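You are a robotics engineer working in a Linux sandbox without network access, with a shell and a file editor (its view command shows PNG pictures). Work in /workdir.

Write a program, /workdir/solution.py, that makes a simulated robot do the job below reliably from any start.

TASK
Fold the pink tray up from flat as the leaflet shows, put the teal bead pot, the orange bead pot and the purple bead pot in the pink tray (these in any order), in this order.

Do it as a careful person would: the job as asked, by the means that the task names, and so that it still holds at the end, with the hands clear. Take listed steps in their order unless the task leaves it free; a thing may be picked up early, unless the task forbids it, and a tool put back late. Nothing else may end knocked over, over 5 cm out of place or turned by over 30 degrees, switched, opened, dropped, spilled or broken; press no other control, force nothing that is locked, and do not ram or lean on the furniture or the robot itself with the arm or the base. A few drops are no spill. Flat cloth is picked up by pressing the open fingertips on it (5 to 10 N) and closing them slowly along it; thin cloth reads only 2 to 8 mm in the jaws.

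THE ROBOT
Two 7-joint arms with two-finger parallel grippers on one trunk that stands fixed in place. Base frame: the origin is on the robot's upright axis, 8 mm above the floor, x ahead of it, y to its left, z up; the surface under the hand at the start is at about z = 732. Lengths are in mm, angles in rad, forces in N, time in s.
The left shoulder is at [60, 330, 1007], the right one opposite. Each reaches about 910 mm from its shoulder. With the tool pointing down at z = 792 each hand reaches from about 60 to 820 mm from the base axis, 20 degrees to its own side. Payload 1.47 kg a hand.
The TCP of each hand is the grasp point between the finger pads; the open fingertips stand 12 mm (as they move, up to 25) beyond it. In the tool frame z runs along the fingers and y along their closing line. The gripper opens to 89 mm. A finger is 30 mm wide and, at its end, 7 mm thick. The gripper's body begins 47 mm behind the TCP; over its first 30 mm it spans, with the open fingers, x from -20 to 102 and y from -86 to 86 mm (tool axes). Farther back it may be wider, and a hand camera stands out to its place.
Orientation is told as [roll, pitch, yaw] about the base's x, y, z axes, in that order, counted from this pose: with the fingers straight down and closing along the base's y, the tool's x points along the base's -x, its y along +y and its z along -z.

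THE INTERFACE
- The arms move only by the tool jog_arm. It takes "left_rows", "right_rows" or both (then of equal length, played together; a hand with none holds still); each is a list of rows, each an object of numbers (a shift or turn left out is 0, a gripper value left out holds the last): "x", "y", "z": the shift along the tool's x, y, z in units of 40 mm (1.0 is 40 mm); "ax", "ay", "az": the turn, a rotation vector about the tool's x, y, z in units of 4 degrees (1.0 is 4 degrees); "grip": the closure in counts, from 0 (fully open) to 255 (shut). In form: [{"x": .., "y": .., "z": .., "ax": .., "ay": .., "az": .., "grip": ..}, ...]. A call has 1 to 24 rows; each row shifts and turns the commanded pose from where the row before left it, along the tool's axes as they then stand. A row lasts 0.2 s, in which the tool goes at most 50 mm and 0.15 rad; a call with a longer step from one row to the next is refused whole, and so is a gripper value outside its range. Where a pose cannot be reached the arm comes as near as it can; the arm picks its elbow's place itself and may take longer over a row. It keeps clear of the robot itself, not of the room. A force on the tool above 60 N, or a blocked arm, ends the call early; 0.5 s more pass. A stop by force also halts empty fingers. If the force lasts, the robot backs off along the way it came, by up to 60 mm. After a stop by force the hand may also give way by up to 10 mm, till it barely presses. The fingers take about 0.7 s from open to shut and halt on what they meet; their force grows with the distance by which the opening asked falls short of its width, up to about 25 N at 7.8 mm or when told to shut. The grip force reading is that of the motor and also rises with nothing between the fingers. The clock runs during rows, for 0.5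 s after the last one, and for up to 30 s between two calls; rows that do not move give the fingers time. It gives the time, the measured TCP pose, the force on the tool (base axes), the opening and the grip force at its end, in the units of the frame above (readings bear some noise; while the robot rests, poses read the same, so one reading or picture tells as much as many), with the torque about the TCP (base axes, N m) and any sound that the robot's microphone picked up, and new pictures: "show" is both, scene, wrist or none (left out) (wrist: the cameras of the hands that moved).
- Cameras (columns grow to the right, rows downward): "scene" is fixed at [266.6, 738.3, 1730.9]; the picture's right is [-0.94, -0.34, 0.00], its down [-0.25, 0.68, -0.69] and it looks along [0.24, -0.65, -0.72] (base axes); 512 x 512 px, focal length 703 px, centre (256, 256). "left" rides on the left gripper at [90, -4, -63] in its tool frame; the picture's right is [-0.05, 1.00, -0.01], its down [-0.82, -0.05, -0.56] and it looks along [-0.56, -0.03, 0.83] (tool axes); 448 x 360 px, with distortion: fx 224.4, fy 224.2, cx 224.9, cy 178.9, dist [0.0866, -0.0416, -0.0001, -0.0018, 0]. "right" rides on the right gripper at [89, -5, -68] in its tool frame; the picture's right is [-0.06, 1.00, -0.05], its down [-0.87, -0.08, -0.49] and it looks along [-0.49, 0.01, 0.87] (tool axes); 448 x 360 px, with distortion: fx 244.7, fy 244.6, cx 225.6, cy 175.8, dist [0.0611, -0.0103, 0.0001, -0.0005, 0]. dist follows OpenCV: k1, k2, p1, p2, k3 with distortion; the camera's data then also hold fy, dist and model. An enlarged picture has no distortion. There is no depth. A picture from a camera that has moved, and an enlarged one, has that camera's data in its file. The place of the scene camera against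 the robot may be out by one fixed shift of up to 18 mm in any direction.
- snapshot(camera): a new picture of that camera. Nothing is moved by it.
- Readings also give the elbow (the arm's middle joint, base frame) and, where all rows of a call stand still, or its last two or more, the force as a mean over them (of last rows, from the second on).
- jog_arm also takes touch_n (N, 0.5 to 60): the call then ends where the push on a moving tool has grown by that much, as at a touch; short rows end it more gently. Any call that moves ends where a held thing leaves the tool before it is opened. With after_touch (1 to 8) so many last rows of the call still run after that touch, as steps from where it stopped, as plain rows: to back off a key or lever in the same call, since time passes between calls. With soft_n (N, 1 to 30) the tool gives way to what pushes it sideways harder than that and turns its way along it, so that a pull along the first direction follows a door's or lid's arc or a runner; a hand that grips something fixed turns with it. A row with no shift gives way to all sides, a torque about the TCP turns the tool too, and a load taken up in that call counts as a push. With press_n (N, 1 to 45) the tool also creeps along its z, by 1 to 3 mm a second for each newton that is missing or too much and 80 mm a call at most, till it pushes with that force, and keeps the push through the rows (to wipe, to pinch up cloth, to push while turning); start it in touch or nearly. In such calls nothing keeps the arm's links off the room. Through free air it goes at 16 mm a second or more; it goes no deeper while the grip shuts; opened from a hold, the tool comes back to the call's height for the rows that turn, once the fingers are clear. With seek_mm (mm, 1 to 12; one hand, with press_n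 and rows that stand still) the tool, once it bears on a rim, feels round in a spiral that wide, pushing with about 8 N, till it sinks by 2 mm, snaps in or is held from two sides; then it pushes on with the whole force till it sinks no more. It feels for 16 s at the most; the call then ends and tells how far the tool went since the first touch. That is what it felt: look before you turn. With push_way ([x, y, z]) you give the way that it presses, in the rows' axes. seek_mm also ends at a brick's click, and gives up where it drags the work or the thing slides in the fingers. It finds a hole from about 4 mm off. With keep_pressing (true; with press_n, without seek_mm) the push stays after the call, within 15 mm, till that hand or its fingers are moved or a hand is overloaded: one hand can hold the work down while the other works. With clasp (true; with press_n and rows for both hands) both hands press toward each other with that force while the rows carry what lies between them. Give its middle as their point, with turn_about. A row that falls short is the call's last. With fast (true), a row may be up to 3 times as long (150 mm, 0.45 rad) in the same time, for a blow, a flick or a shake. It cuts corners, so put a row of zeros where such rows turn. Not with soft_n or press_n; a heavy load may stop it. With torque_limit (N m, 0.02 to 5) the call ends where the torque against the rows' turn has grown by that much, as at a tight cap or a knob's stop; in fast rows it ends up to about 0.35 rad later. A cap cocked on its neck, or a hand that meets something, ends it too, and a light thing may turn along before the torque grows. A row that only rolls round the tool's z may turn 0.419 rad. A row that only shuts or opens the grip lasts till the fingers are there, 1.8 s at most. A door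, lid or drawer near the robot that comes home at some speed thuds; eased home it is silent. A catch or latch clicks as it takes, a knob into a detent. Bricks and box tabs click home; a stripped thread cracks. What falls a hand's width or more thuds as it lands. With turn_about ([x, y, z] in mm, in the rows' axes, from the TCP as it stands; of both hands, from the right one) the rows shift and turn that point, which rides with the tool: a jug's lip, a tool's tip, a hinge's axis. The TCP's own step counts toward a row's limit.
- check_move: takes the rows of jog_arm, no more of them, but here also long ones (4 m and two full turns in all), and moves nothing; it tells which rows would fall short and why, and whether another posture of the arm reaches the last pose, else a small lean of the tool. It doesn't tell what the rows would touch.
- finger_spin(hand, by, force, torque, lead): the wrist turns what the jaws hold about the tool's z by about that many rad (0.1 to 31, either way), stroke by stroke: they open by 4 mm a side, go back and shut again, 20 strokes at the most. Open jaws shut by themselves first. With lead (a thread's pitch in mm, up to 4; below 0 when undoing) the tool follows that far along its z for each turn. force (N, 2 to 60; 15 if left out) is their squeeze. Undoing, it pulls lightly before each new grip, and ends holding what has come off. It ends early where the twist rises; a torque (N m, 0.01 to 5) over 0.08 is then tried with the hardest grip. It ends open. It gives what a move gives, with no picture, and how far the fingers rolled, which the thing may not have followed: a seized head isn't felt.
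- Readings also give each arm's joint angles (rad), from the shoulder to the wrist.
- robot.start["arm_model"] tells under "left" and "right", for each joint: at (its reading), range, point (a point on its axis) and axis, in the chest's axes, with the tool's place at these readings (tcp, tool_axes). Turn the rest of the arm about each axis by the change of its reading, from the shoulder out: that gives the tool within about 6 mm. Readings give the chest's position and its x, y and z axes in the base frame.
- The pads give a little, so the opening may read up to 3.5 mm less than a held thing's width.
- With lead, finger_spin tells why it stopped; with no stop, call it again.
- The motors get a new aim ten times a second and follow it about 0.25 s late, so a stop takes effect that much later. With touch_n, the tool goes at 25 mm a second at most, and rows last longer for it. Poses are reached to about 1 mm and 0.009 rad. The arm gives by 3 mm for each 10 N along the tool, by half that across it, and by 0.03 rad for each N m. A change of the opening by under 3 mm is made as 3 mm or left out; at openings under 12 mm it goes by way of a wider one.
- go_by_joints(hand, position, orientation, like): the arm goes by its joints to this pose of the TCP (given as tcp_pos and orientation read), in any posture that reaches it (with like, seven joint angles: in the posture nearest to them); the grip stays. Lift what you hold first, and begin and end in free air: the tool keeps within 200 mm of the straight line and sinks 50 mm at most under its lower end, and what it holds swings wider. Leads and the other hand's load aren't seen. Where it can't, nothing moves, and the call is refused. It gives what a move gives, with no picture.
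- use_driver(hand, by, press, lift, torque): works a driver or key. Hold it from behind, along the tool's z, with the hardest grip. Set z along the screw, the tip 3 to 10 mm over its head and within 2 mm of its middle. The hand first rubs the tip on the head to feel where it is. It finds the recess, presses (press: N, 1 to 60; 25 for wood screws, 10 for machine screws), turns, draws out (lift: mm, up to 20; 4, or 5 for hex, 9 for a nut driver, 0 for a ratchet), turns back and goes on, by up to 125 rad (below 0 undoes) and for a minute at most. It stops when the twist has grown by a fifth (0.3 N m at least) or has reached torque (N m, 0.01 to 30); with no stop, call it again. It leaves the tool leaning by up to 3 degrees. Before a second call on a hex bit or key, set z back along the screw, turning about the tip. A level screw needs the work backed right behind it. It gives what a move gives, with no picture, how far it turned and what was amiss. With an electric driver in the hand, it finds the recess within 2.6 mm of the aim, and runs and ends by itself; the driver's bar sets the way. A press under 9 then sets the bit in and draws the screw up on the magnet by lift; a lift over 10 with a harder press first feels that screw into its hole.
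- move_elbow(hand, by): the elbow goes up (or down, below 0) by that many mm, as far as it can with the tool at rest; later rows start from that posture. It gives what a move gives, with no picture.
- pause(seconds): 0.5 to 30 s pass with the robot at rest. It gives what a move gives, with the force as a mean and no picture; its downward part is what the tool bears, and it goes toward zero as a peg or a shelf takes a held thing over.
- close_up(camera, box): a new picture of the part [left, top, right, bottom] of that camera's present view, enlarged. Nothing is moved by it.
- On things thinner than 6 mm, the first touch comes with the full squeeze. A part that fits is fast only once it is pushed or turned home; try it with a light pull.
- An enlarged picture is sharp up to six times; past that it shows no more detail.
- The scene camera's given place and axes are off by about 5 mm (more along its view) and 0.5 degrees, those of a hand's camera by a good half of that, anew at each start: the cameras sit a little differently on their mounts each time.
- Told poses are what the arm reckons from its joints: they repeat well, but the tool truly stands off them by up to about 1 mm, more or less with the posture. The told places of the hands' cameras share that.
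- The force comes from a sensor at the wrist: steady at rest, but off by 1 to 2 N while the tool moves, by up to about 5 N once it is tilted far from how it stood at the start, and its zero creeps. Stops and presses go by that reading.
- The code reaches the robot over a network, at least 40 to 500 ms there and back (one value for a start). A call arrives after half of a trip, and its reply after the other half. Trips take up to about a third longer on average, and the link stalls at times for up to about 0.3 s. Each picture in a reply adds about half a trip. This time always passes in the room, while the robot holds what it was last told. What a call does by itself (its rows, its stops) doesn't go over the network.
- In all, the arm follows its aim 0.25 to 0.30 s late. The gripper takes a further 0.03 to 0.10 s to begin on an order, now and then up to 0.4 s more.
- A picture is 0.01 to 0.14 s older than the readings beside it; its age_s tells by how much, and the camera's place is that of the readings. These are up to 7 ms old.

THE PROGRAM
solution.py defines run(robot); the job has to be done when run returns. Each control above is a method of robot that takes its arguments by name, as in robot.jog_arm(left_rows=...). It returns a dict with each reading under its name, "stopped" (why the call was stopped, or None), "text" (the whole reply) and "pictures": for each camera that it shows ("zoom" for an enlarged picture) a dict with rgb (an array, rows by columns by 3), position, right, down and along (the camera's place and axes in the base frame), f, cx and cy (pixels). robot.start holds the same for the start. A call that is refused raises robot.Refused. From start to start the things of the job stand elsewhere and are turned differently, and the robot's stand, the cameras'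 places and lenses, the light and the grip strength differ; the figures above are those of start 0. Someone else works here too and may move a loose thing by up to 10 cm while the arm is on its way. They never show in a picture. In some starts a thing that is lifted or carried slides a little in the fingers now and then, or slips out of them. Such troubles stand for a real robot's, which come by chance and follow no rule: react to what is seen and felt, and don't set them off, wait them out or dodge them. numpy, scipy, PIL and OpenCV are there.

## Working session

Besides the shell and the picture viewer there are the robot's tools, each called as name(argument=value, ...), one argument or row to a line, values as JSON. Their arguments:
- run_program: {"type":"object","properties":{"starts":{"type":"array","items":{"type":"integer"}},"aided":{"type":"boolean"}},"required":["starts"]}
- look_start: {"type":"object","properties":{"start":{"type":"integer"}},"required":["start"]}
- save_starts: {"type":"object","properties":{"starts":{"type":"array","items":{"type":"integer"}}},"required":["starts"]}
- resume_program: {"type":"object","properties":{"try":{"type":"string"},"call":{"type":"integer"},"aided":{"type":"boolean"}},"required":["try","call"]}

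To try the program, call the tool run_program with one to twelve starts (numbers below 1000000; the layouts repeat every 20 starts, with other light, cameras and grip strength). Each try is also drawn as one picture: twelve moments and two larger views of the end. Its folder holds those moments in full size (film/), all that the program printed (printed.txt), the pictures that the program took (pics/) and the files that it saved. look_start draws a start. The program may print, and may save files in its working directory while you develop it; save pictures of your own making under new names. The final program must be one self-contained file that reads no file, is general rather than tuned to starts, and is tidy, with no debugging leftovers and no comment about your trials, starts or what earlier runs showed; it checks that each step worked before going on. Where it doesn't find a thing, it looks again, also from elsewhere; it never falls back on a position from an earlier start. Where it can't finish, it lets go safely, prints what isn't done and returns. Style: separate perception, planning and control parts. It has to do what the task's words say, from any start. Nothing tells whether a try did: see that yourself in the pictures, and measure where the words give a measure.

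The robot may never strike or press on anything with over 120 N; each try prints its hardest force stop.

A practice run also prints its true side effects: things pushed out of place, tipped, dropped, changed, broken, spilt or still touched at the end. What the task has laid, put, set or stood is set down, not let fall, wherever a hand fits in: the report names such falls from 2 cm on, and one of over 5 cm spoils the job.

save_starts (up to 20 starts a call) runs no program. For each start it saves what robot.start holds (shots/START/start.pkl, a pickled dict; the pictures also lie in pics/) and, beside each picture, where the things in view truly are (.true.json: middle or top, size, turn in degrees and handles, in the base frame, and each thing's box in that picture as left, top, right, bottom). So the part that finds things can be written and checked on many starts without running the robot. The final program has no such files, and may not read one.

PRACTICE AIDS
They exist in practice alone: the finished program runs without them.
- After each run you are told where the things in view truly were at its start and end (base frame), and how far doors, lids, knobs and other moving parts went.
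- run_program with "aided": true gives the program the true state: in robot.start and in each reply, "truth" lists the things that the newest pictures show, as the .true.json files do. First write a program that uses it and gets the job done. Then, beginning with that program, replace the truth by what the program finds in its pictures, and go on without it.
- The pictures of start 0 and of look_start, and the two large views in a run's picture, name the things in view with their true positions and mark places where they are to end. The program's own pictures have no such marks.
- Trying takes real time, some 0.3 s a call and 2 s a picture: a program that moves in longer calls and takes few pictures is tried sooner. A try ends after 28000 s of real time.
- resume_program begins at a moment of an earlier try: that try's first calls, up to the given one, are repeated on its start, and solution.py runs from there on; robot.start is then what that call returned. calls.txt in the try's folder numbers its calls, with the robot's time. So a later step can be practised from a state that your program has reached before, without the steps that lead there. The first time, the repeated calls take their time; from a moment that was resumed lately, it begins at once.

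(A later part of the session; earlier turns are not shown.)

run_program(
  starts=[800,821,842,863,884,905,926,947,968,989],
)

```text
start 800: the program ran to its end; ended at 786 s after 366 calls; force stops 0; side effects: none; picture: runs/093_start800/film.png
truly, at the start (base frame, mm): pink tray middle [575.0, 68.0, 732.0], turned 65.0 degrees; bead pot middle [626.0, -195.0, 762.0], turned -170.0 degrees; pink tray inside top [572.0, 69.0, 733.0], turned 65.0 degrees; bead pot middle [590.0, -269.0, 762.0], turned 69.0 degrees; bead pot middle [529.0, -314.0, 762.0], turned -66.0 degrees; pot board middle [582.0, -260.0, 737.0], turned 144.0 degrees; pink tray back wall middle [501.0, 102.0, 732.0], turned to -0.0 degrees (shut 90.0, open 0.0); pink tray left back ear middle [453.0, -7.0, 732.0], turned to 0.0 degrees (shut 90.0, open 0.0); pink tray left inner wall middle [505.0, -86.0, 732.0], turned to -0.0 degrees (shut 90.0, open 0.0); pink tray right back ear middle [552.0, 209.0, 732.0], turned to -0.0 degrees (shut 90.0, open 0.0); pink tray left outer wall middle [526.0, -40.0, 732.0], turned to 0.0 degrees (shut 90.0, open 0.0); pink tray right outer wall middle [625.0, 176.0, 732.0], turned to 0.0 degrees (shut 90.0, open 0.0); pink tray left wall top middle [515.0, -63.0, 732.0], turned to -0.0 degrees (shut 90.0, open 0.0); pink tray front wall middle [650.0, 34.0, 732.0], turned to -0.0 degrees (shut 90.0, open 0.0); spray bottle middle [655.0, -493.0, 866.0], turned -91.0 degrees; pink tray right wall top middle [636.0, 199.0, 732.0], turned to -0.0 degrees (shut 90.0, open 0.0)
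truly, at the end (base frame, mm): pink tray middle [479.0, 103.0, 732.0], turned 91.0 degrees; bead pot middle [476.0, 157.0, 752.0], turned -169.0 degrees; pink tray inside top [475.0, 103.0, 733.0], turned 91.0 degrees; bead pot middle [480.0, 105.0, 752.0], turned 85.0 degrees; bead pot middle [479.0, 50.0, 752.0], turned -65.0 degrees; pink tray left wall top middle [481.0, 9.0, 779.0], turned to 88.8 degrees (shut 90.0, open 0.0); pink tray right wall top middle [477.0, 196.0, 779.0], turned to 89.2 degrees (shut 90.0, open 0.0); pink tray left outer wall middle [481.0, 7.0, 756.0], turned to 89.4 degrees (shut 90.0, open 0.0); pink tray right outer wall middle [477.0, 199.0, 756.0], turned to 89.4 degrees (shut 90.0, open 0.0); pink tray left inner wall middle [481.0, 11.0, 756.0], turned to 91.8 degrees (shut 90.0, open 0.0); pink tray right inner wall middle [477.0, 194.0, 756.0], turned to 89.9 degrees (shut 90.0, open 0.0); pink tray left front ear middle [514.0, 10.0, 754.0], turned to 89.5 degrees (shut 90.0, open 0.0); pink tray left back ear middle [448.0, 8.0, 754.0], turned to 89.5 degrees (shut 90.0, open 0.0); pink tray right back ear middle [444.0, 196.0, 754.0], turned to 89.5 degrees (shut 90.0, open 0.0); pink tray right front ear middle [511.0, 197.0, 754.0], turned to 89.5 degrees (shut 90.0, open 0.0); pink tray front wall middle [538.0, 104.0, 756.0], turned to 89.3 degrees (shut 90.0, open 0.0)
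truly, parts that move: pink tray back wall turns from 90 (shut) to 0 (open) degrees: -0 at the start, -0 to 135.6 on the way, 89.3 at the end; pink tray left back ear turns from 90 (shut) to 0 (open) degrees: 0 at the start, -0.2 to 121 on the way, 89.5 at the end; pink tray left inner wall turns from 90 (shut) to 0 (open) degrees: -0 at the start, -0 to 107.6 on the way, 91.8 at the end; pink tray right back ear turns from 90 (shut) to 0 (open) degrees: -0 at the start, -0.1 to 120 on the way, 89.5 at the end; pink tray left outer wall turns from 90 (shut) to 0 (open) degrees: 0 at the start, 0 to 90.6 on the way, 89.4 at the end; pink tray right outer wall turns from 90 (shut) to 0 (open) degrees: 0 at the start, 0 to 90.6 on the way, 89.4 at the end; pink tray left wall top turns from 90 (shut) to 0 (open) degrees: -0 at the start, -0 to 100.7 on the way, 88.8 at the end; pink tray front wall turns from 90 (shut) to 0 (open) degrees: -0 at the start, -0 to 136 on the way, 89.3 at the end
The tray is folded and the three pots are in it.

start 821: the program ran to its end; ended at 870 s after 421 calls; force stops 0; side effects: none; picture: runs/093_start821/film.png
truly, at the start (base frame, mm): pink tray middle [429.0, 90.0, 742.0], turned -109.0 degrees; bead pot middle [452.0, -106.0, 771.0], turned 94.0 degrees; pink tray inside top [433.0, 89.0, 743.0], turned -109.0 degrees; bead pot middle [434.0, -187.0, 771.0], turned 171.0 degrees; bead pot middle [454.0, -258.0, 770.0], turned -139.0 degrees; pink tray left outer wall middle [469.0, 202.0, 742.0], turned to 0.0 degrees (shut 90.0, open 0.0); pink tray left wall top middle [477.0, 226.0, 742.0], turned to -0.0 degrees (shut 90.0, open 0.0); pink tray left front ear middle [393.0, 229.0, 742.0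], turned to -0.0 degrees (shut 90.0, open 0.0); pink tray front wall middle [352.0, 117.0, 742.0], turned to -0.0 degrees (shut 90.0, open 0.0); pink tray left back ear middle [544.0, 175.0, 742.0], turned to 0.0 degrees (shut 90.0, open 0.0); pink tray left inner wall middle [485.0, 249.0, 742.0], turned to -0.0 degrees (shut 90.0, open 0.0); pink tray back wall middle [506.0, 63.0, 742.0], turned to -0.0 degrees (shut 90.0, open 0.0); gift tray leaflet middle [671.0, 170.0, 874.0], turned -95.0 degrees; pink tray right outer wall middle [389.0, -22.0, 742.0], turned to -0.0 degrees (shut 90.0, open 0.0); pink tray right front ear middle [314.0, 5.0, 742.0], turned to -0.0 degrees (shut 90.0, open 0.0); pink tray right back ear middle [465.0, -49.0, 742.0], turned to -0.0 degrees (shut 90.0, open 0.0)
truly, at the end (base frame, mm): pink tray middle [381.0, 173.0, 742.0], turned -92.0 degrees; bead pot middle [382.0, 227.0, 759.0], turned 92.0 degrees; pink tray inside top [385.0, 173.0, 743.0], turned -92.0 degrees; bead pot middle [383.0, 173.0, 759.0], turned 169.0 degrees; bead pot middle [380.0, 120.0, 759.0], turned -138.0 degrees; pink tray left wall top middle [385.0, 267.0, 788.0], turned to 88.6 degrees (shut 90.0, open 0.0); pink tray right wall top middle [378.0, 80.0, 788.0], turned to 88.9 degrees (shut 90.0, open 0.0); pink tray left outer wall middle [385.0, 269.0, 765.0], turned to 89.4 degrees (shut 90.0, open 0.0); pink tray right outer wall middle [378.0, 77.0, 765.0], turned to 89.4 degrees (shut 90.0, open 0.0); pink tray left inner wall middle [384.0, 264.0, 766.0], turned to 90.5 degrees (shut 90.0, open 0.0); pink tray right inner wall middle [378.0, 82.0, 766.0], turned to 91.6 degrees (shut 90.0, open 0.0); pink tray left front ear middle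 [351.0, 268.0, 764.0], turned to 89.5 degrees (shut 90.0, open 0.0); pink tray left back ear middle [418.0, 266.0, 763.0], turned to 89.5 degrees (shut 90.0, open 0.0); pink tray right front ear middle [345.0, 81.0, 764.0], turned to 89.5 degrees (shut 90.0, open 0.0); pink tray right back ear middle [411.0, 79.0, 763.0], turned to 89.5 degrees (shut 90.0, open 0.0); pink tray back wall middle [440.0, 171.0, 765.0], turned to 90.5 degrees (shut 90.0, open 0.0)
truly, parts that move: pink tray left outer wall turns from 90 (shut) to 0 (open) degrees: 0 at the start, 0 to 90.6 on the way, 89.4 at the end; pink tray left wall top turns from 90 (shut) to 0 (open) degrees: -0 at the start, -0 to 102.3 on the way, 88.6 at the end; pink tray left front ear turns from 90 (shut) to 0 (open) degrees: -0 at the start, -0.1 to 117.6 on the way, 89.5 at the end; pink tray front wall turns from 90 (shut) to 0 (open) degrees: -0 at the start, -0 to 135.6 on the way, 89.2 at the end; pink tray left back ear turns from 90 (shut) to 0 (open) degrees: 0 at the start, -0.3 to 116.6 on the way, 89.5 at the end; pink tray left inner wall turns from 90 (shut) to 0 (open) degrees: -0 at the start, -0 to 105.2 on the way, 90.5 at the end; pink tray back wall turns from 90 (shut) to 0 (open) degrees: -0 at the start, -0 to 136.5 on the way, 90.5 at the end; pink tray right outer wall turns from 90 (shut) to 0 (open) degrees: -0 at the start, -0 to 90.5 on the way, 89.4 at the end
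The tray is folded and the three pots are in it.

start 842: the program ran to its end; ended at 720 s after 366 calls; force stops 0; side effects: none; picture: runs/093_start842/film.png
truly, at the start (base frame, mm): pink tray middle [557.0, 156.0, 750.0], turned 160.0 degrees; bead pot middle [685.0, -247.0, 777.0], turned -78.0 degrees; pink tray inside top [556.0, 153.0, 751.0], turned 160.0 degrees; bead pot middle [595.0, -190.0, 777.0], turned -43.0 degrees; bead pot middle [525.0, -144.0, 777.0], turned -179.0 degrees; pot board middle [601.0, -194.0, 754.0], turned 66.0 degrees; bottle of distilled water middle [519.0, -413.0, 844.0], turned 41.0 degrees; pink tray right back ear middle [418.0, 122.0, 750.0], turned to -0.0 degrees (shut 90.0, open 0.0); pink tray right inner wall middle [398.0, 215.0, 750.0], turned to -0.0 degrees (shut 90.0, open 0.0); pink tray right wall top middle [422.0, 206.0, 750.0], turned to -0.0 degrees (shut 90.0, open 0.0); pink tray right outer wall middle [446.0, 197.0, 750.0], turned to 0.0 degrees (shut 90.0, open 0.0); pink tray right front ear middle [473.0, 272.0, 750.0], turned to -0.0 degrees (shut 90.0, open 0.0); pink tray back wall middle [529.0, 80.0, 750.0], turned to -0.0 degrees (shut 90.0, open 0.0); pink tray left back ear middle [641.0, 40.0, 750.0], turned to 0.0 degrees (shut 90.0, open 0.0); pink tray front wall middle [585.0, 233.0, 750.0], turned to -0.0 degrees (shut 90.0, open 0.0)
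truly, at the end (base frame, mm): pink tray middle [477.0, 137.0, 750.0], turned 90.0 degrees; bead pot middle [478.0, 82.0, 767.0], turned -78.0 degrees; pink tray inside top [473.0, 137.0, 751.0], turned 90.0 degrees; bead pot middle [477.0, 137.0, 767.0], turned -43.0 degrees; bead pot middle [478.0, 192.0, 767.0], turned -179.0 degrees; pink tray right wall top middle [476.0, 231.0, 796.0], turned to 88.8 degrees (shut 90.0, open 0.0); pink tray left wall top middle [477.0, 43.0, 796.0], turned to 89.0 degrees (shut 90.0, open 0.0); pink tray right outer wall middle [476.0, 233.0, 773.0], turned to 89.4 degrees (shut 90.0, open 0.0); pink tray left outer wall middle [477.0, 41.0, 773.0], turned to 89.4 degrees (shut 90.0, open 0.0); pink tray right inner wall middle [476.0, 228.0, 773.0], turned to 90.3 degrees (shut 90.0, open 0.0); pink tray left inner wall middle [477.0, 45.0, 773.0], turned to 91.5 degrees (shut 90.0, open 0.0); pink tray right front ear middle [510.0, 230.0, 771.0], turned to 89.5 degrees (shut 90.0, open 0.0); pink tray right back ear middle [443.0, 230.0, 771.0], turned to 89.5 degrees (shut 90.0, open 0.0); pink tray left back ear middle [443.0, 43.0, 771.0], turned to 89.5 degrees (shut 90.0, open 0.0); pink tray left front ear middle [510.0, 43.0, 771.0], turned to 89.5 degrees (shut 90.0, open 0.0); pink tray front wall middle [535.0, 137.0, 773.0], turned to 89.2 degrees (shut 90.0, open 0.0)
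truly, parts that move: pink tray right back ear turns from 90 (shut) to 0 (open) degrees: -0 at the start, -0.1 to 118.4 on the way, 89.5 at the end; pink tray right inner wall turns from 90 (shut) to 0 (open) degrees: -0 at the start, -0 to 106.9 on the way, 90.3 at the end; pink tray right wall top turns from 90 (shut) to 0 (open) degrees: -0 at the start, -0 to 101 on the way, 88.8 at the end; pink tray right outer wall turns from 90 (shut) to 0 (open) degrees: 0 at the start, 0 to 90.6 on the way, 89.4 at the end; pink tray right front ear turns from 90 (shut) to 0 (open) degrees: -0 at the start, -0.3 to 120.1 on the way, 89.5 at the end; pink tray back wall turns from 90 (shut) to 0 (open) degrees: -0 at the start, -0 to 135.2 on the way, 89.2 at the end; pink tray left back ear turns from 90 (shut) to 0 (open) degrees: 0 at the start, -0.1 to 119.4 on the way, 89.5 at the end; pink tray front wall turns from 90 (shut) to 0 (open) degrees: -0 at the start, -0 to 136.7 on the way, 89.2 at the end
The tray is folded and the three pots are in it.

start 863: the program ran to its end; ended at 676 s after 364 calls; force stops 0; side effects: none; picture: runs/093_start863/film.png
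truly, at the start (base frame, mm): pink tray middle [485.0, 144.0, 744.0], turned -62.0 degrees; bead pot middle [470.0, -168.0, 774.0], turned 100.0 degrees; pink tray inside top [489.0, 146.0, 745.0], turned -62.0 degrees; bead pot middle [539.0, -216.0, 774.0], turned -63.0 degrees; bead pot middle [612.0, -247.0, 774.0], turned -69.0 degrees; pot board middle [535.0, -203.0, 749.0], turned -125.0 degrees; pink tray front wall middle [413.0, 105.0, 744.0], turned to -0.0 degrees (shut 90.0, open 0.0); pink tray left front ear middle [359.0, 211.0, 744.0], turned to -0.0 degrees (shut 90.0, open 0.0); pink tray right front ear middle [471.0, 1.0, 744.0], turned to -0.0 degrees (shut 90.0, open 0.0); pink tray left outer wall middle [429.0, 249.0, 744.0], turned to 0.0 degrees (shut 90.0, open 0.0); pink tray left wall top middle [418.0, 271.0, 744.0], turned to -0.0 degrees (shut 90.0, open 0.0); pink tray right outer wall middle [541.0, 39.0, 744.0], turned to 0.0 degrees (shut 90.0, open 0.0); pink tray left inner wall middle [406.0, 293.0, 744.0], turned to -0.0 degrees (shut 90.0, open 0.0); pink tray right wall top middle [553.0, 16.0, 744.0], turned to -0.0 degrees (shut 90.0, open 0.0); pink tray back wall middle [557.0, 182.0, 744.0], turned to -0.0 degrees (shut 90.0, open 0.0); pink tray right inner wall middle [565.0, -6.0, 744.0], turned to -0.0 degrees (shut 90.0, open 0.0)
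truly, at the end (base frame, mm): pink tray middle [476.0, 143.0, 744.0], turned -88.0 degrees; bead pot middle [471.0, 198.0, 764.0], turned 102.0 degrees; pink tray inside top [480.0, 143.0, 745.0], turned -88.0 degrees; bead pot middle [473.0, 144.0, 764.0], turned -91.0 degrees; bead pot middle [477.0, 90.0, 764.0], turned -66.0 degrees; pink tray right wall top middle [479.0, 49.0, 790.0], turned to 88.8 degrees (shut 90.0, open 0.0); pink tray left wall top middle [472.0, 237.0, 790.0], turned to 88.5 degrees (shut 90.0, open 0.0); pink tray right outer wall middle [480.0, 47.0, 768.0], turned to 89.4 degrees (shut 90.0, open 0.0); pink tray right inner wall middle [479.0, 52.0, 768.0], turned to 91.7 degrees (shut 90.0, open 0.0); pink tray left outer wall middle [472.0, 239.0, 768.0], turned to 89.4 degrees (shut 90.0, open 0.0); pink tray left inner wall middle [472.0, 234.0, 768.0], turned to 90.6 degrees (shut 90.0, open 0.0); pink tray right front ear middle [446.0, 48.0, 766.0], turned to 89.5 degrees (shut 90.0, open 0.0); pink tray right back ear middle [513.0, 51.0, 766.0], turned to 89.5 degrees (shut 90.0, open 0.0); pink tray left front ear middle [439.0, 235.0, 766.0], turned to 89.5 degrees (shut 90.0, open 0.0); pink tray left back ear middle [505.0, 238.0, 766.0], turned to 89.5 degrees (shut 90.0, open 0.0); pink tray front wall middle [417.0, 141.0, 767.0], turned to 89.3 degrees (shut 90.0, open 0.0)
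truly, parts that move: pink tray front wall turns from 90 (shut) to 0 (open) degrees: -0 at the start, -0 to 135.7 on the way, 89.3 at the end; pink tray left front ear turns from 90 (shut) to 0 (open) degrees: -0 at the start, -0.1 to 117.2 on the way, 89.5 at the end; pink tray right front ear turns from 90 (shut) to 0 (open) degrees: -0 at the start, -0.1 to 119.8 on the way, 89.5 at the end; pink tray left outer wall turns from 90 (shut) to 0 (open) degrees: 0 at the start, 0 to 90.5 on the way, 89.4 at the end; pink tray left wall top turns from 90 (shut) to 0 (open) degrees: -0 at the start, -0 to 101.5 on the way, 88.5 at the end; pink tray right outer wall turns from 90 (shut) to 0 (open) degrees: 0 at the start, 0 to 90.6 on the way, 89.4 at the end; pink tray left inner wall turns from 90 (shut) to 0 (open) degrees: -0 at the start, -0 to 105.8 on the way, 90.6 at the end; pink tray right wall top turns from 90 (shut) to 0 (open) degrees: -0 at the start, -0 to 99.9 on the way, 88.8 at the end
The tray is folded and the three pots are in it.

start 884: the program ran to its end; ended at 687 s after 364 calls; force stops 0; side effects: none; picture: runs/093_start884/film.png
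truly, at the start (base frame, mm): pink tray middle [485.0, 154.0, 743.0], turned -90.0 degrees; bead pot middle [376.0, -142.0, 773.0], turned -54.0 degrees; pink tray inside top [489.0, 154.0, 744.0], turned -90.0 degrees; bead pot middle [452.0, -140.0, 773.0], turned -89.0 degrees; bead pot middle [543.0, -145.0, 773.0], turned -119.0 degrees; pot board middle [456.0, -133.0, 748.0], turned -90.0 degrees; pink tray front wall middle [403.0, 154.0, 743.0], turned to -0.0 degrees (shut 90.0, open 0.0); pink tray right front ear middle [405.0, 35.0, 743.0], turned to -0.0 degrees (shut 90.0, open 0.0); pink tray left front ear middle [404.0, 273.0, 743.0], turned to -0.0 degrees (shut 90.0, open 0.0); pink tray right outer wall middle [485.0, 35.0, 743.0], turned to 0.0 degrees (shut 90.0, open 0.0); pink tray right inner wall middle [485.0, -15.0, 743.0], turned to -0.0 degrees (shut 90.0, open 0.0); pink tray left outer wall middle [484.0, 273.0, 743.0], turned to 0.0 degrees (shut 90.0, open 0.0); pink tray right wall top middle [485.0, 10.0, 743.0], turned to -0.0 degrees (shut 90.0, open 0.0); pink tray left wall top middle [484.0, 298.0, 743.0], turned to -0.0 degrees (shut 90.0, open 0.0); pink tray back wall middle [566.0, 154.0, 743.0], turned to -0.0 degrees (shut 90.0, open 0.0); pink tray left inner wall middle [484.0, 323.0, 743.0], turned to -0.0 degrees (shut 90.0, open 0.0)
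truly, at the end (base frame, mm): pink tray middle [442.0, 176.0, 743.0], turned -89.0 degrees; bead pot middle [445.0, 178.0, 763.0], turned -53.0 degrees; pink tray inside top [446.0, 177.0, 744.0], turned -89.0 degrees; bead pot middle [441.0, 232.0, 763.0], turned -133.0 degrees; bead pot middle [443.0, 124.0, 763.0], turned -118.0 degrees; pink tray right wall top middle [444.0, 83.0, 789.0], turned to 88.7 degrees (shut 90.0, open 0.0); pink tray left wall top middle [440.0, 270.0, 789.0], turned to 88.5 degrees (shut 90.0, open 0.0); pink tray right outer wall middle [444.0, 80.0, 767.0], turned to 89.4 degrees (shut 90.0, open 0.0); pink tray left outer wall middle [440.0, 273.0, 767.0], turned to 89.4 degrees (shut 90.0, open 0.0); pink tray right inner wall middle [444.0, 85.0, 767.0], turned to 91.8 degrees (shut 90.0, open 0.0); pink tray left inner wall middle [440.0, 267.0, 767.0], turned to 90.6 degrees (shut 90.0, open 0.0); pink tray right front ear middle [410.0, 82.0, 765.0], turned to 89.5 degrees (shut 90.0, open 0.0); pink tray left back ear middle [474.0, 271.0, 765.0], turned to 89.5 degrees (shut 90.0, open 0.0); pink tray right back ear middle [477.0, 84.0, 765.0], turned to 89.5 degrees (shut 90.0, open 0.0); pink tray left front ear middle [407.0, 269.0, 765.0], turned to 89.5 degrees (shut 90.0, open 0.0); pink tray front wall middle [383.0, 175.0, 766.0], turned to 89.1 degrees (shut 90.0, open 0.0)
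truly, parts that move: pink tray front wall turns from 90 (shut) to 0 (open) degrees: -0 at the start, -0 to 135.5 on the way, 89.1 at the end; pink tray right front ear turns from 90 (shut) to 0 (open) degrees: -0 at the start, -0.1 to 118.7 on the way, 89.5 at the end; pink tray left front ear turns from 90 (shut) to 0 (open) degrees: -0 at the start, -0.3 to 117 on the way, 89.5 at the end; pink tray right outer wall turns from 90 (shut) to 0 (open) degrees: 0 at the start, 0 to 90.5 on the way, 89.4 at the end; pink tray right inner wall turns from 90 (shut) to 0 (open) degrees: -0 at the start, -0 to 106 on the way, 91.8 at the end; pink tray left outer wall turns from 90 (shut) to 0 (open) degrees: 0 at the start, 0 to 90.5 on the way, 89.4 at the end; pink tray right wall top turns from 90 (shut) to 0 (open) degrees: -0 at the start, -0 to 99.1 on the way, 88.7 at the end; pink tray left wall top turns from 90 (shut) to 0 (open) degrees: -0 at the start, -0 to 100 on the way, 88.5 at the end
The tray is folded and the three pots are in it.

start 905: the program ran to its end; ended at 746 s after 364 calls; force stops 0; side effects: none; picture: runs/093_start905/film.png
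truly, at the start (base frame, mm): pink tray middle [431.0, 145.0, 750.0], turned -62.0 degrees; pink tray inside top [434.0, 147.0, 751.0], turned -62.0 degrees; bead pot middle [363.0, -156.0, 778.0], turned -101.0 degrees; bead pot middle [436.0, -188.0, 778.0], turned 134.0 degrees; pink tray left back ear middle [445.0, 287.0, 750.0], turned to 0.0 degrees (shut 90.0, open 0.0); pink tray back wall middle [502.0, 184.0, 750.0], turned to -0.0 degrees (shut 90.0, open 0.0); pink tray left outer wall middle [374.0, 250.0, 750.0], turned to 0.0 degrees (shut 90.0, open 0.0); pink tray left wall top middle [362.0, 272.0, 750.0], turned to -0.0 degrees (shut 90.0, open 0.0); pink tray left inner wall middle [350.0, 294.0, 750.0], turned to -0.0 degrees (shut 90.0, open 0.0); gift tray leaflet middle [711.0, 221.0, 882.0], turned -89.0 degrees; pink tray left front ear middle [304.0, 212.0, 750.0], turned to -0.0 degrees (shut 90.0, open 0.0); pink tray front wall middle [359.0, 106.0, 750.0], turned to -0.0 degrees (shut 90.0, open 0.0); pot board middle [371.0, -149.0, 755.0], turned -127.0 degrees; pink tray right back ear middle [557.0, 78.0, 750.0], turned to -0.0 degrees (shut 90.0, open 0.0); pink tray right outer wall middle [487.0, 40.0, 750.0], turned to 0.0 degrees (shut 90.0, open 0.0); pink tray right wall top middle [499.0, 18.0, 750.0], turned to -0.0 degrees (shut 90.0, open 0.0)
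truly, at the end (base frame, mm): pink tray middle [425.0, 184.0, 750.0], turned -90.0 degrees; bead pot middle [427.0, 239.0, 768.0], turned 171.0 degrees; pink tray inside top [429.0, 184.0, 751.0], turned -90.0 degrees; bead pot middle [425.0, 185.0, 768.0], turned -131.0 degrees; bead pot middle [425.0, 131.0, 768.0], turned 134.0 degrees; pink tray right wall top middle [425.0, 90.0, 796.0], turned to 88.6 degrees (shut 90.0, open 0.0); pink tray left wall top middle [425.0, 278.0, 796.0], turned to 88.7 degrees (shut 90.0, open 0.0); pink tray right outer wall middle [425.0, 88.0, 773.0], turned to 89.4 degrees (shut 90.0, open 0.0); pink tray left outer wall middle [425.0, 280.0, 773.0], turned to 89.4 degrees (shut 90.0, open 0.0); pink tray right inner wall middle [425.0, 92.0, 773.0], turned to 91.9 degrees (shut 90.0, open 0.0); pink tray left inner wall middle [425.0, 275.0, 773.0], turned to 90.4 degrees (shut 90.0, open 0.0); pink tray right front ear middle [392.0, 90.0, 772.0], turned to 89.5 degrees (shut 90.0, open 0.0); pink tray right back ear middle [459.0, 90.0, 772.0], turned to 89.5 degrees (shut 90.0, open 0.0); pink tray left back ear middle [458.0, 278.0, 772.0], turned to 89.5 degrees (shut 90.0, open 0.0); pink tray left front ear middle [391.0, 277.0, 772.0], turned to 89.5 degrees (shut 90.0, open 0.0); pink tray back wall middle [484.0, 184.0, 773.0], turned to 89.2 degrees (shut 90.0, open 0.0)
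truly, parts that move: pink tray left back ear turns from 90 (shut) to 0 (open) degrees: 0 at the start, -0.3 to 119.4 on the way, 89.5 at the end; pink tray back wall turns from 90 (shut) to 0 (open) degrees: -0 at the start, -0 to 136.2 on the way, 89.2 at the end; pink tray left outer wall turns from 90 (shut) to 0 (open) degrees: 0 at the start, 0 to 90.5 on the way, 89.4 at the end; pink tray left wall top turns from 90 (shut) to 0 (open) degrees: -0 at the start, -0 to 101.5 on the way, 88.7 at the end; pink tray left inner wall turns from 90 (shut) to 0 (open) degrees: -0 at the start, -0 to 106.8 on the way, 90.4 at the end; pink tray left front ear turns from 90 (shut) to 0 (open) degrees: -0 at the start, -0.1 to 119.8 on the way, 89.5 at the end; pink tray front wall turns from 90 (shut) to 0 (open) degrees: -0 at the start, -0 to 135.9 on the way, 89.3 at the end; pink tray right back ear turns from 90 (shut) to 0 (open) degrees: -0 at the start, -0.3 to 119.1 on the way, 89.5 at the end
The tray is folded and the three pots are in it.

start 926: the program ran to its end; ended at 602 s after 366 calls; force stops 0; side effects: none; picture: runs/093_start926/film.png
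truly, at the start (base frame, mm): pink tray middle [644.0, 171.0, 742.0], turned 69.0 degrees; bead pot middle [469.0, -139.0, 770.0], turned 138.0 degrees; pink tray inside top [640.0, 173.0, 743.0], turned 69.0 degrees; bead pot middle [465.0, -204.0, 770.0], turned 91.0 degrees; bead pot middle [451.0, -295.0, 770.0], turned 28.0 degrees; pink tray back wall middle [567.0, 200.0, 742.0], turned to -0.0 degrees (shut 90.0, open 0.0); pink tray right back ear middle [611.0, 311.0, 742.0], turned to -0.0 degrees (shut 90.0, open 0.0); pink tray left back ear middle [527.0, 88.0, 742.0], turned to 0.0 degrees (shut 90.0, open 0.0); pink tray right outer wall middle [686.0, 283.0, 742.0], turned to 0.0 degrees (shut 90.0, open 0.0); pink tray left outer wall middle [602.0, 60.0, 742.0], turned to 0.0 degrees (shut 90.0, open 0.0); pink tray front wall middle [720.0, 142.0, 742.0], turned to -0.0 degrees (shut 90.0, open 0.0); pink tray right wall top middle [695.0, 306.0, 742.0], turned to -0.0 degrees (shut 90.0, open 0.0); pink tray left wall top middle [593.0, 36.0, 742.0], turned to -0.0 degrees (shut 90.0, open 0.0); pink tray right inner wall middle [703.0, 330.0, 742.0], turned to -0.0 degrees (shut 90.0, open 0.0); pink tray left inner wall middle [584.0, 13.0, 742.0], turned to -0.0 degrees (shut 90.0, open 0.0); pink tray right front ear middle [761.0, 254.0, 742.0], turned to -0.0 degrees (shut 90.0, open 0.0)
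truly, at the end (base frame, mm): pink tray middle [503.0, 131.0, 742.0], turned 89.0 degrees; bead pot middle [503.0, 185.0, 761.0], turned 138.0 degrees; pink tray inside top [499.0, 131.0, 743.0], turned 89.0 degrees; bead pot middle [503.0, 130.0, 761.0], turned 91.0 degrees; bead pot middle [501.0, 76.0, 761.0], turned 28.0 degrees; pink tray right wall top middle [504.0, 224.0, 788.0], turned to 88.5 degrees (shut 90.0, open 0.0); pink tray left wall top middle [502.0, 37.0, 788.0], turned to 89.4 degrees (shut 90.0, open 0.0); pink tray right outer wall middle [504.0, 227.0, 765.0], turned to 89.4 degrees (shut 90.0, open 0.0); pink tray left outer wall middle [502.0, 35.0, 765.0], turned to 89.4 degrees (shut 90.0, open 0.0); pink tray right inner wall middle [504.0, 221.0, 766.0], turned to 90.6 degrees (shut 90.0, open 0.0); pink tray left inner wall middle [502.0, 39.0, 766.0], turned to 91.1 degrees (shut 90.0, open 0.0); pink tray right back ear middle [470.0, 224.0, 764.0], turned to 89.5 degrees (shut 90.0, open 0.0); pink tray right front ear middle [537.0, 224.0, 764.0], turned to 89.5 degrees (shut 90.0, open 0.0); pink tray left front ear middle [535.0, 37.0, 764.0], turned to 89.5 degrees (shut 90.0, open 0.0); pink tray left back ear middle [468.0, 37.0, 764.0], turned to 89.5 degrees (shut 90.0, open 0.0); pink tray back wall middle [444.0, 131.0, 765.0], turned to 89.2 degrees (shut 90.0, open 0.0)
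truly, parts that move: pink tray back wall turns from 90 (shut) to 0 (open) degrees: -0 at the start, -0 to 135.5 on the way, 89.2 at the end; pink tray right back ear turns from 90 (shut) to 0 (open) degrees: -0 at the start, -0.1 to 119.3 on the way, 89.5 at the end; pink tray left back ear turns from 90 (shut) to 0 (open) degrees: 0 at the start, -0.1 to 119.4 on the way, 89.5 at the end; pink tray right outer wall turns from 90 (shut) to 0 (open) degrees: 0 at the start, 0 to 90.6 on the way, 89.4 at the end; pink tray left outer wall turns from 90 (shut) to 0 (open) degrees: 0 at the start, 0 to 90.5 on the way, 89.4 at the end; pink tray front wall turns from 90 (shut) to 0 (open) degrees: -0 at the start, -0 to 136.7 on the way, 89.2 at the end; pink tray right wall top turns from 90 (shut) to 0 (open) degrees: -0 at the start, -0 to 99.8 on the way, 88.5 at the end; pink tray left wall top turns from 90 (shut) to 0 (open) degrees: -0 at the start, -0 to 95.8 on the way, 89.4 at the end
The tray is folded and the three pots are in it.

start 947: the program ran to its end; ended at 758 s after 368 calls; force stops 0; side effects: none; picture: runs/093_start947/film.png
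truly, at the start (base frame, mm): pink tray middle [585.0, 98.0, 736.0], turned -87.0 degrees; bead pot middle [564.0, -162.0, 766.0], turned 33.0 degrees; pink tray inside top [589.0, 99.0, 737.0], turned -87.0 degrees; bead pot middle [589.0, -242.0, 766.0], turned 52.0 degrees; bead pot middle [583.0, -318.0, 766.0], turned 117.0 degrees; pink tray left front ear middle [499.0, 213.0, 736.0], turned to -0.0 degrees (shut 90.0, open 0.0); pink tray left outer wall middle [579.0, 217.0, 736.0], turned to 0.0 degrees (shut 90.0, open 0.0); pot board middle [583.0, -239.0, 742.0], turned -171.0 degrees; pink tray left wall top middle [578.0, 243.0, 736.0], turned to -0.0 degrees (shut 90.0, open 0.0); pink tray front wall middle [504.0, 94.0, 736.0], turned to -0.0 degrees (shut 90.0, open 0.0); pink tray left inner wall middle [576.0, 267.0, 736.0], turned to -0.0 degrees (shut 90.0, open 0.0); bottle of distilled water middle [474.0, -459.0, 831.0], turned -75.0 degrees; pink tray left back ear middle [659.0, 221.0, 736.0], turned to 0.0 degrees (shut 90.0, open 0.0); pink tray back wall middle [667.0, 103.0, 736.0], turned to -0.0 degrees (shut 90.0, open 0.0); pink tray right inner wall middle [594.0, -71.0, 736.0], turned to -0.0 degrees (shut 90.0, open 0.0); pink tray right front ear middle [512.0, -24.0, 736.0], turned to -0.0 degrees (shut 90.0, open 0.0)
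truly, at the end (base frame, mm): pink tray middle [491.0, 134.0, 736.0], turned -90.0 degrees; bead pot middle [491.0, 187.0, 756.0], turned 33.0 degrees; pink tray inside top [495.0, 134.0, 737.0], turned -90.0 degrees; bead pot middle [491.0, 135.0, 756.0], turned 52.0 degrees; bead pot middle [491.0, 79.0, 756.0], turned 118.0 degrees; pink tray right wall top middle [491.0, 40.0, 782.0], turned to 88.8 degrees (shut 90.0, open 0.0); pink tray left wall top middle [490.0, 228.0, 782.0], turned to 88.7 degrees (shut 90.0, open 0.0); pink tray right outer wall middle [491.0, 38.0, 760.0], turned to 89.4 degrees (shut 90.0, open 0.0); pink tray right inner wall middle [491.0, 42.0, 760.0], turned to 91.7 degrees (shut 90.0, open 0.0); pink tray left outer wall middle [490.0, 230.0, 760.0], turned to 89.4 degrees (shut 90.0, open 0.0); pink tray left inner wall middle [490.0, 225.0, 760.0], turned to 90.4 degrees (shut 90.0, open 0.0); pink tray right front ear middle [457.0, 40.0, 758.0], turned to 89.5 degrees (shut 90.0, open 0.0); pink tray right back ear middle [524.0, 40.0, 758.0], turned to 89.5 degrees (shut 90.0, open 0.0); pink tray left back ear middle [524.0, 228.0, 758.0], turned to 89.5 degrees (shut 90.0, open 0.0); pink tray left front ear middle [457.0, 227.0, 758.0], turned to 89.5 degrees (shut 90.0, open 0.0); pink tray front wall middle [432.0, 134.0, 759.0], turned to 89.2 degrees (shut 90.0, open 0.0)
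truly, parts that move: pink tray left front ear turns from 90 (shut) to 0 (open) degrees: -0 at the start, -0 to 119.6 on the way, 89.5 at the end; pink tray left outer wall turns from 90 (shut) to 0 (open) degrees: 0 at the start, 0 to 90.6 on the way, 89.4 at the end; pink tray left wall top turns from 90 (shut) to 0 (open) degrees: -0 at the start, -0 to 102.2 on the way, 88.7 at the end; pink tray front wall turns from 90 (shut) to 0 (open) degrees: -0 at the start, -0 to 135.8 on the way, 89.2 at the end; pink tray left inner wall turns from 90 (shut) to 0 (open) degrees: -0 at the start, -0 to 106.1 on the way, 90.4 at the end; pink tray left back ear turns from 90 (shut) to 0 (open) degrees: 0 at the start, -0.3 to 121.8 on the way, 89.5 at the end; pink tray back wall turns from 90 (shut) to 0 (open) degrees: -0 at the start, -0 to 136.3 on the way, 89.2 at the end; pink tray right inner wall turns from 90 (shut) to 0 (open) degrees: -0 at the start, -0 to 107.1 on the way, 91.7 at the end
The tray is folded and the three pots are in it.

start 968: the program ran to its end; ended at 606 s after 363 calls; force stops 0; side effects: none; picture: runs/093_start968/film.png
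truly, at the start (base frame, mm): pink tray middle [440.0, 89.0, 743.0], turned -105.0 degrees; bead pot middle [417.0, -173.0, 773.0], turned -101.0 degrees; pink tray inside top [444.0, 88.0, 744.0], turned -105.0 degrees; bead pot middle [421.0, -241.0, 773.0], turned -143.0 degrees; bead pot middle [405.0, -318.0, 773.0], turned 119.0 degrees; pot board middle [409.0, -246.0, 749.0], turned -179.0 degrees; pink tray back wall middle [519.0, 68.0, 743.0], turned to -0.0 degrees (shut 90.0, open 0.0); pink tray front wall middle [361.0, 110.0, 743.0], turned to -0.0 degrees (shut 90.0, open 0.0); bottle of distilled water middle [536.0, -508.0, 838.0], turned 179.0 degrees; pink tray right outer wall middle [409.0, -26.0, 743.0], turned to 0.0 degrees (shut 90.0, open 0.0); pink tray right back ear middle [487.0, -46.0, 743.0], turned to -0.0 degrees (shut 90.0, open 0.0); pink tray left outer wall middle [471.0, 204.0, 743.0], turned to 0.0 degrees (shut 90.0, open 0.0); pink tray right inner wall middle [397.0, -74.0, 743.0], turned to -0.0 degrees (shut 90.0, open 0.0); pink tray right wall top middle [403.0, -50.0, 743.0], turned to -0.0 degrees (shut 90.0, open 0.0); gift tray leaflet middle [710.0, 98.0, 875.0], turned -103.0 degrees; pink tray left back ear middle [548.0, 183.0, 743.0], turned to 0.0 degrees (shut 90.0, open 0.0)
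truly, at the end (base frame, mm): pink tray middle [410.0, 125.0, 743.0], turned -92.0 degrees; bead pot middle [411.0, 182.0, 763.0], turned -102.0 degrees; pink tray inside top [414.0, 125.0, 744.0], turned -92.0 degrees; bead pot middle [409.0, 127.0, 763.0], turned -145.0 degrees; bead pot middle [409.0, 73.0, 763.0], turned 117.0 degrees; pink tray left wall top middle [413.0, 219.0, 790.0], turned to 89.2 degrees (shut 90.0, open 0.0); pink tray right wall top middle [407.0, 32.0, 790.0], turned to 89.3 degrees (shut 90.0, open 0.0); pink tray left outer wall middle [413.0, 221.0, 767.0], turned to 89.4 degrees (shut 90.0, open 0.0); pink tray right outer wall middle [407.0, 29.0, 767.0], turned to 89.4 degrees (shut 90.0, open 0.0); pink tray left inner wall middle [413.0, 216.0, 767.0], turned to 89.9 degrees (shut 90.0, open 0.0); pink tray right inner wall middle [408.0, 34.0, 767.0], turned to 91.2 degrees (shut 90.0, open 0.0); pink tray left front ear middle [379.0, 220.0, 765.0], turned to 89.5 degrees (shut 90.0, open 0.0); pink tray left back ear middle [446.0, 218.0, 765.0], turned to 89.5 degrees (shut 90.0, open 0.0); pink tray right front ear middle [374.0, 33.0, 765.0], turned to 89.5 degrees (shut 90.0, open 0.0); pink tray right back ear middle [441.0, 31.0, 765.0], turned to 89.5 degrees (shut 90.0, open 0.0); pink tray front wall middle [351.0, 127.0, 767.0], turned to 89.1 degrees (shut 90.0, open 0.0)
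truly, parts that move: pink tray back wall turns from 90 (shut) to 0 (open) degrees: -0 at the start, -0 to 136.3 on the way, 89.1 at the end; pink tray front wall turns from 90 (shut) to 0 (open) degrees: -0 at the start, -0 to 136 on the way, 89.1 at the end; pink tray right outer wall turns from 90 (shut) to 0 (open) degrees: 0 at the start, 0 to 90.6 on the way, 89.4 at the end; pink tray right back ear turns from 90 (shut) to 0 (open) degrees: -0 at the start, -0.2 to 121.7 on the way, 89.5 at the end; pink tray left outer wall turns from 90 (shut) to 0 (open) degrees: 0 at the start, 0 to 90.6 on the way, 89.4 at the end; pink tray right inner wall turns from 90 (shut) to 0 (open) degrees: -0 at the start, -0 to 104.7 on the way, 91.2 at the end; pink tray right wall top turns from 90 (shut) to 0 (open) degrees: -0 at the start, -0 to 103.4 on the way, 89.3 at the end; pink tray left back ear turns from 90 (shut) to 0 (open) degrees: 0 at the start, -0.3 to 119.5 on the way, 89.5 at the end
The tray is folded and the three pots are in it.

start 989: the program ran to its end; ended at 599 s after 369 calls; force stops 0; side effects: none; picture: runs/093_start989/film.png
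truly, at the start (base frame, mm): pink tray middle [508.0, 134.0, 739.0], turned -77.0 degrees; bead pot middle [568.0, -211.0, 768.0], turned 92.0 degrees; pink tray inside top [512.0, 135.0, 740.0], turned -77.0 degrees; bead pot middle [532.0, -283.0, 768.0], turned -56.0 degrees; bead pot middle [501.0, -345.0, 768.0], turned -178.0 degrees; pink tray front wall middle [428.0, 115.0, 739.0], turned to -0.0 degrees (shut 90.0, open 0.0); pink tray right front ear middle [457.0, 0.0, 739.0], turned to -0.0 degrees (shut 90.0, open 0.0); pink tray right outer wall middle [535.0, 18.0, 739.0], turned to 0.0 degrees (shut 90.0, open 0.0); pot board middle [542.0, -273.0, 743.0], turned 155.0 degrees; pink tray right wall top middle [541.0, -7.0, 739.0], turned to -0.0 degrees (shut 90.0, open 0.0); pink tray left front ear middle [402.0, 231.0, 739.0], turned to -0.0 degrees (shut 90.0, open 0.0); pink tray back wall middle [587.0, 153.0, 739.0], turned to -0.0 degrees (shut 90.0, open 0.0); pink tray left outer wall middle [480.0, 249.0, 739.0], turned to 0.0 degrees (shut 90.0, open 0.0); pink tray right inner wall middle [547.0, -31.0, 739.0], turned to -0.0 degrees (shut 90.0, open 0.0); pink tray right back ear middle [613.0, 37.0, 739.0], turned to -0.0 degrees (shut 90.0, open 0.0); pink tray left wall top middle [474.0, 274.0, 739.0], turned to -0.0 degrees (shut 90.0, open 0.0)
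truly, at the end (base frame, mm): pink tray middle [468.0, 91.0, 739.0], turned -90.0 degrees; bead pot middle [468.0, 145.0, 759.0], turned 93.0 degrees; pink tray inside top [472.0, 91.0, 740.0], turned -90.0 degrees; bead pot middle [469.0, 92.0, 759.0], turned -59.0 degrees; bead pot middle [468.0, 35.0, 759.0], turned -173.0 degrees; pink tray right wall top middle [468.0, -3.0, 785.0], turned to 94.7 degrees (shut 90.0, open 0.0); pink tray left wall top middle [467.0, 185.0, 785.0], turned to 88.5 degrees (shut 90.0, open 0.0); pink tray right outer wall middle [468.0, -5.0, 762.0], turned to 89.5 degrees (shut 90.0, open 0.0); pink tray left outer wall middle [467.0, 187.0, 762.0], turned to 89.4 degrees (shut 90.0, open 0.0); pink tray left inner wall middle [467.0, 182.0, 762.0], turned to 90.6 degrees (shut 90.0, open 0.0); pink tray right inner wall middle [468.0, -1.0, 762.0], turned to 85.6 degrees (shut 90.0, open 0.0); pink tray right back ear middle [502.0, -3.0, 761.0], turned to 89.5 degrees (shut 90.0, open 0.0); pink tray left back ear middle [501.0, 185.0, 761.0], turned to 89.5 degrees (shut 90.0, open 0.0); pink tray right front ear middle [436.0, -3.0, 760.0], turned to 89.5 degrees (shut 90.0, open 0.0); pink tray left front ear middle [434.0, 184.0, 760.0], turned to 89.5 degrees (shut 90.0, open 0.0); pink tray front wall middle [410.0, 90.0, 762.0], turned to 90.8 degrees (shut 90.0, open 0.0)
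truly, parts that move: pink tray front wall turns from 90 (shut) to 0 (open) degrees: -0 at the start, -0 to 135.6 on the way, 90.8 at the end; pink tray right front ear turns from 90 (shut) to 0 (open) degrees: -0 at the start, -0 to 122 on the way, 89.5 at the end; pink tray right outer wall turns from 90 (shut) to 0 (open) degrees: 0 at the start, 0 to 90.7 on the way, 89.5 at the end; pink tray right wall top turns from 90 (shut) to 0 (open) degrees: -0 at the start, -0 to 102.8 on the way, 94.7 at the end; pink tray left front ear turns from 90 (shut) to 0 (open) degrees: -0 at the start, -0.2 to 119.2 on the way, 89.5 at the end; pink tray back wall turns from 90 (shut) to 0 (open) degrees: -0 at the start, -0 to 136.1 on the way, 89.3 at the end; pink tray left outer wall turns from 90 (shut) to 0 (open) degrees: 0 at the start, 0 to 90.6 on the way, 89.4 at the end; pink tray right inner wall turns from 90 (shut) to 0 (open) degrees: -0 at the start, -0 to 106.1 on the way, 85.6 at the end
The tray is folded and the three pots are in it.
```

```bash
cd /workdir && for d in runs/093_*; do echo "$d: $(cat $d/printed.txt)"; done
```

```text
runs/093_start800: The tray is folded and the three pots are in it.
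runs/093_start821: The tray is folded and the three pots are in it.
runs/093_start842: The tray is folded and the three pots are in it.
runs/093_start863: The tray is folded and the three pots are in it.
runs/093_start884: The tray is folded and the three pots are in it.
runs/093_start905: The tray is folded and the three pots are in it.
runs/093_start926: The tray is folded and the three pots are in it.
runs/093_start947: The tray is folded and the three pots are in it.
runs/093_start968: The tray is folded and the three pots are in it.
runs/093_start989: The tray is folded and the three pots are in it.
```

```bash
cd /workdir && md5sum solution.py dev/solution_093.py && wc -l solution.py && python -c "import ast;ast.parse(open('solution.py').read());print('ok')"
```

```text
e34f3ad0e9b518dd4b942349f4dfbff3  solution.py
e34f3ad0e9b518dd4b942349f4dfbff3  dev/solution_093.py
1747 solution.py
ok
```

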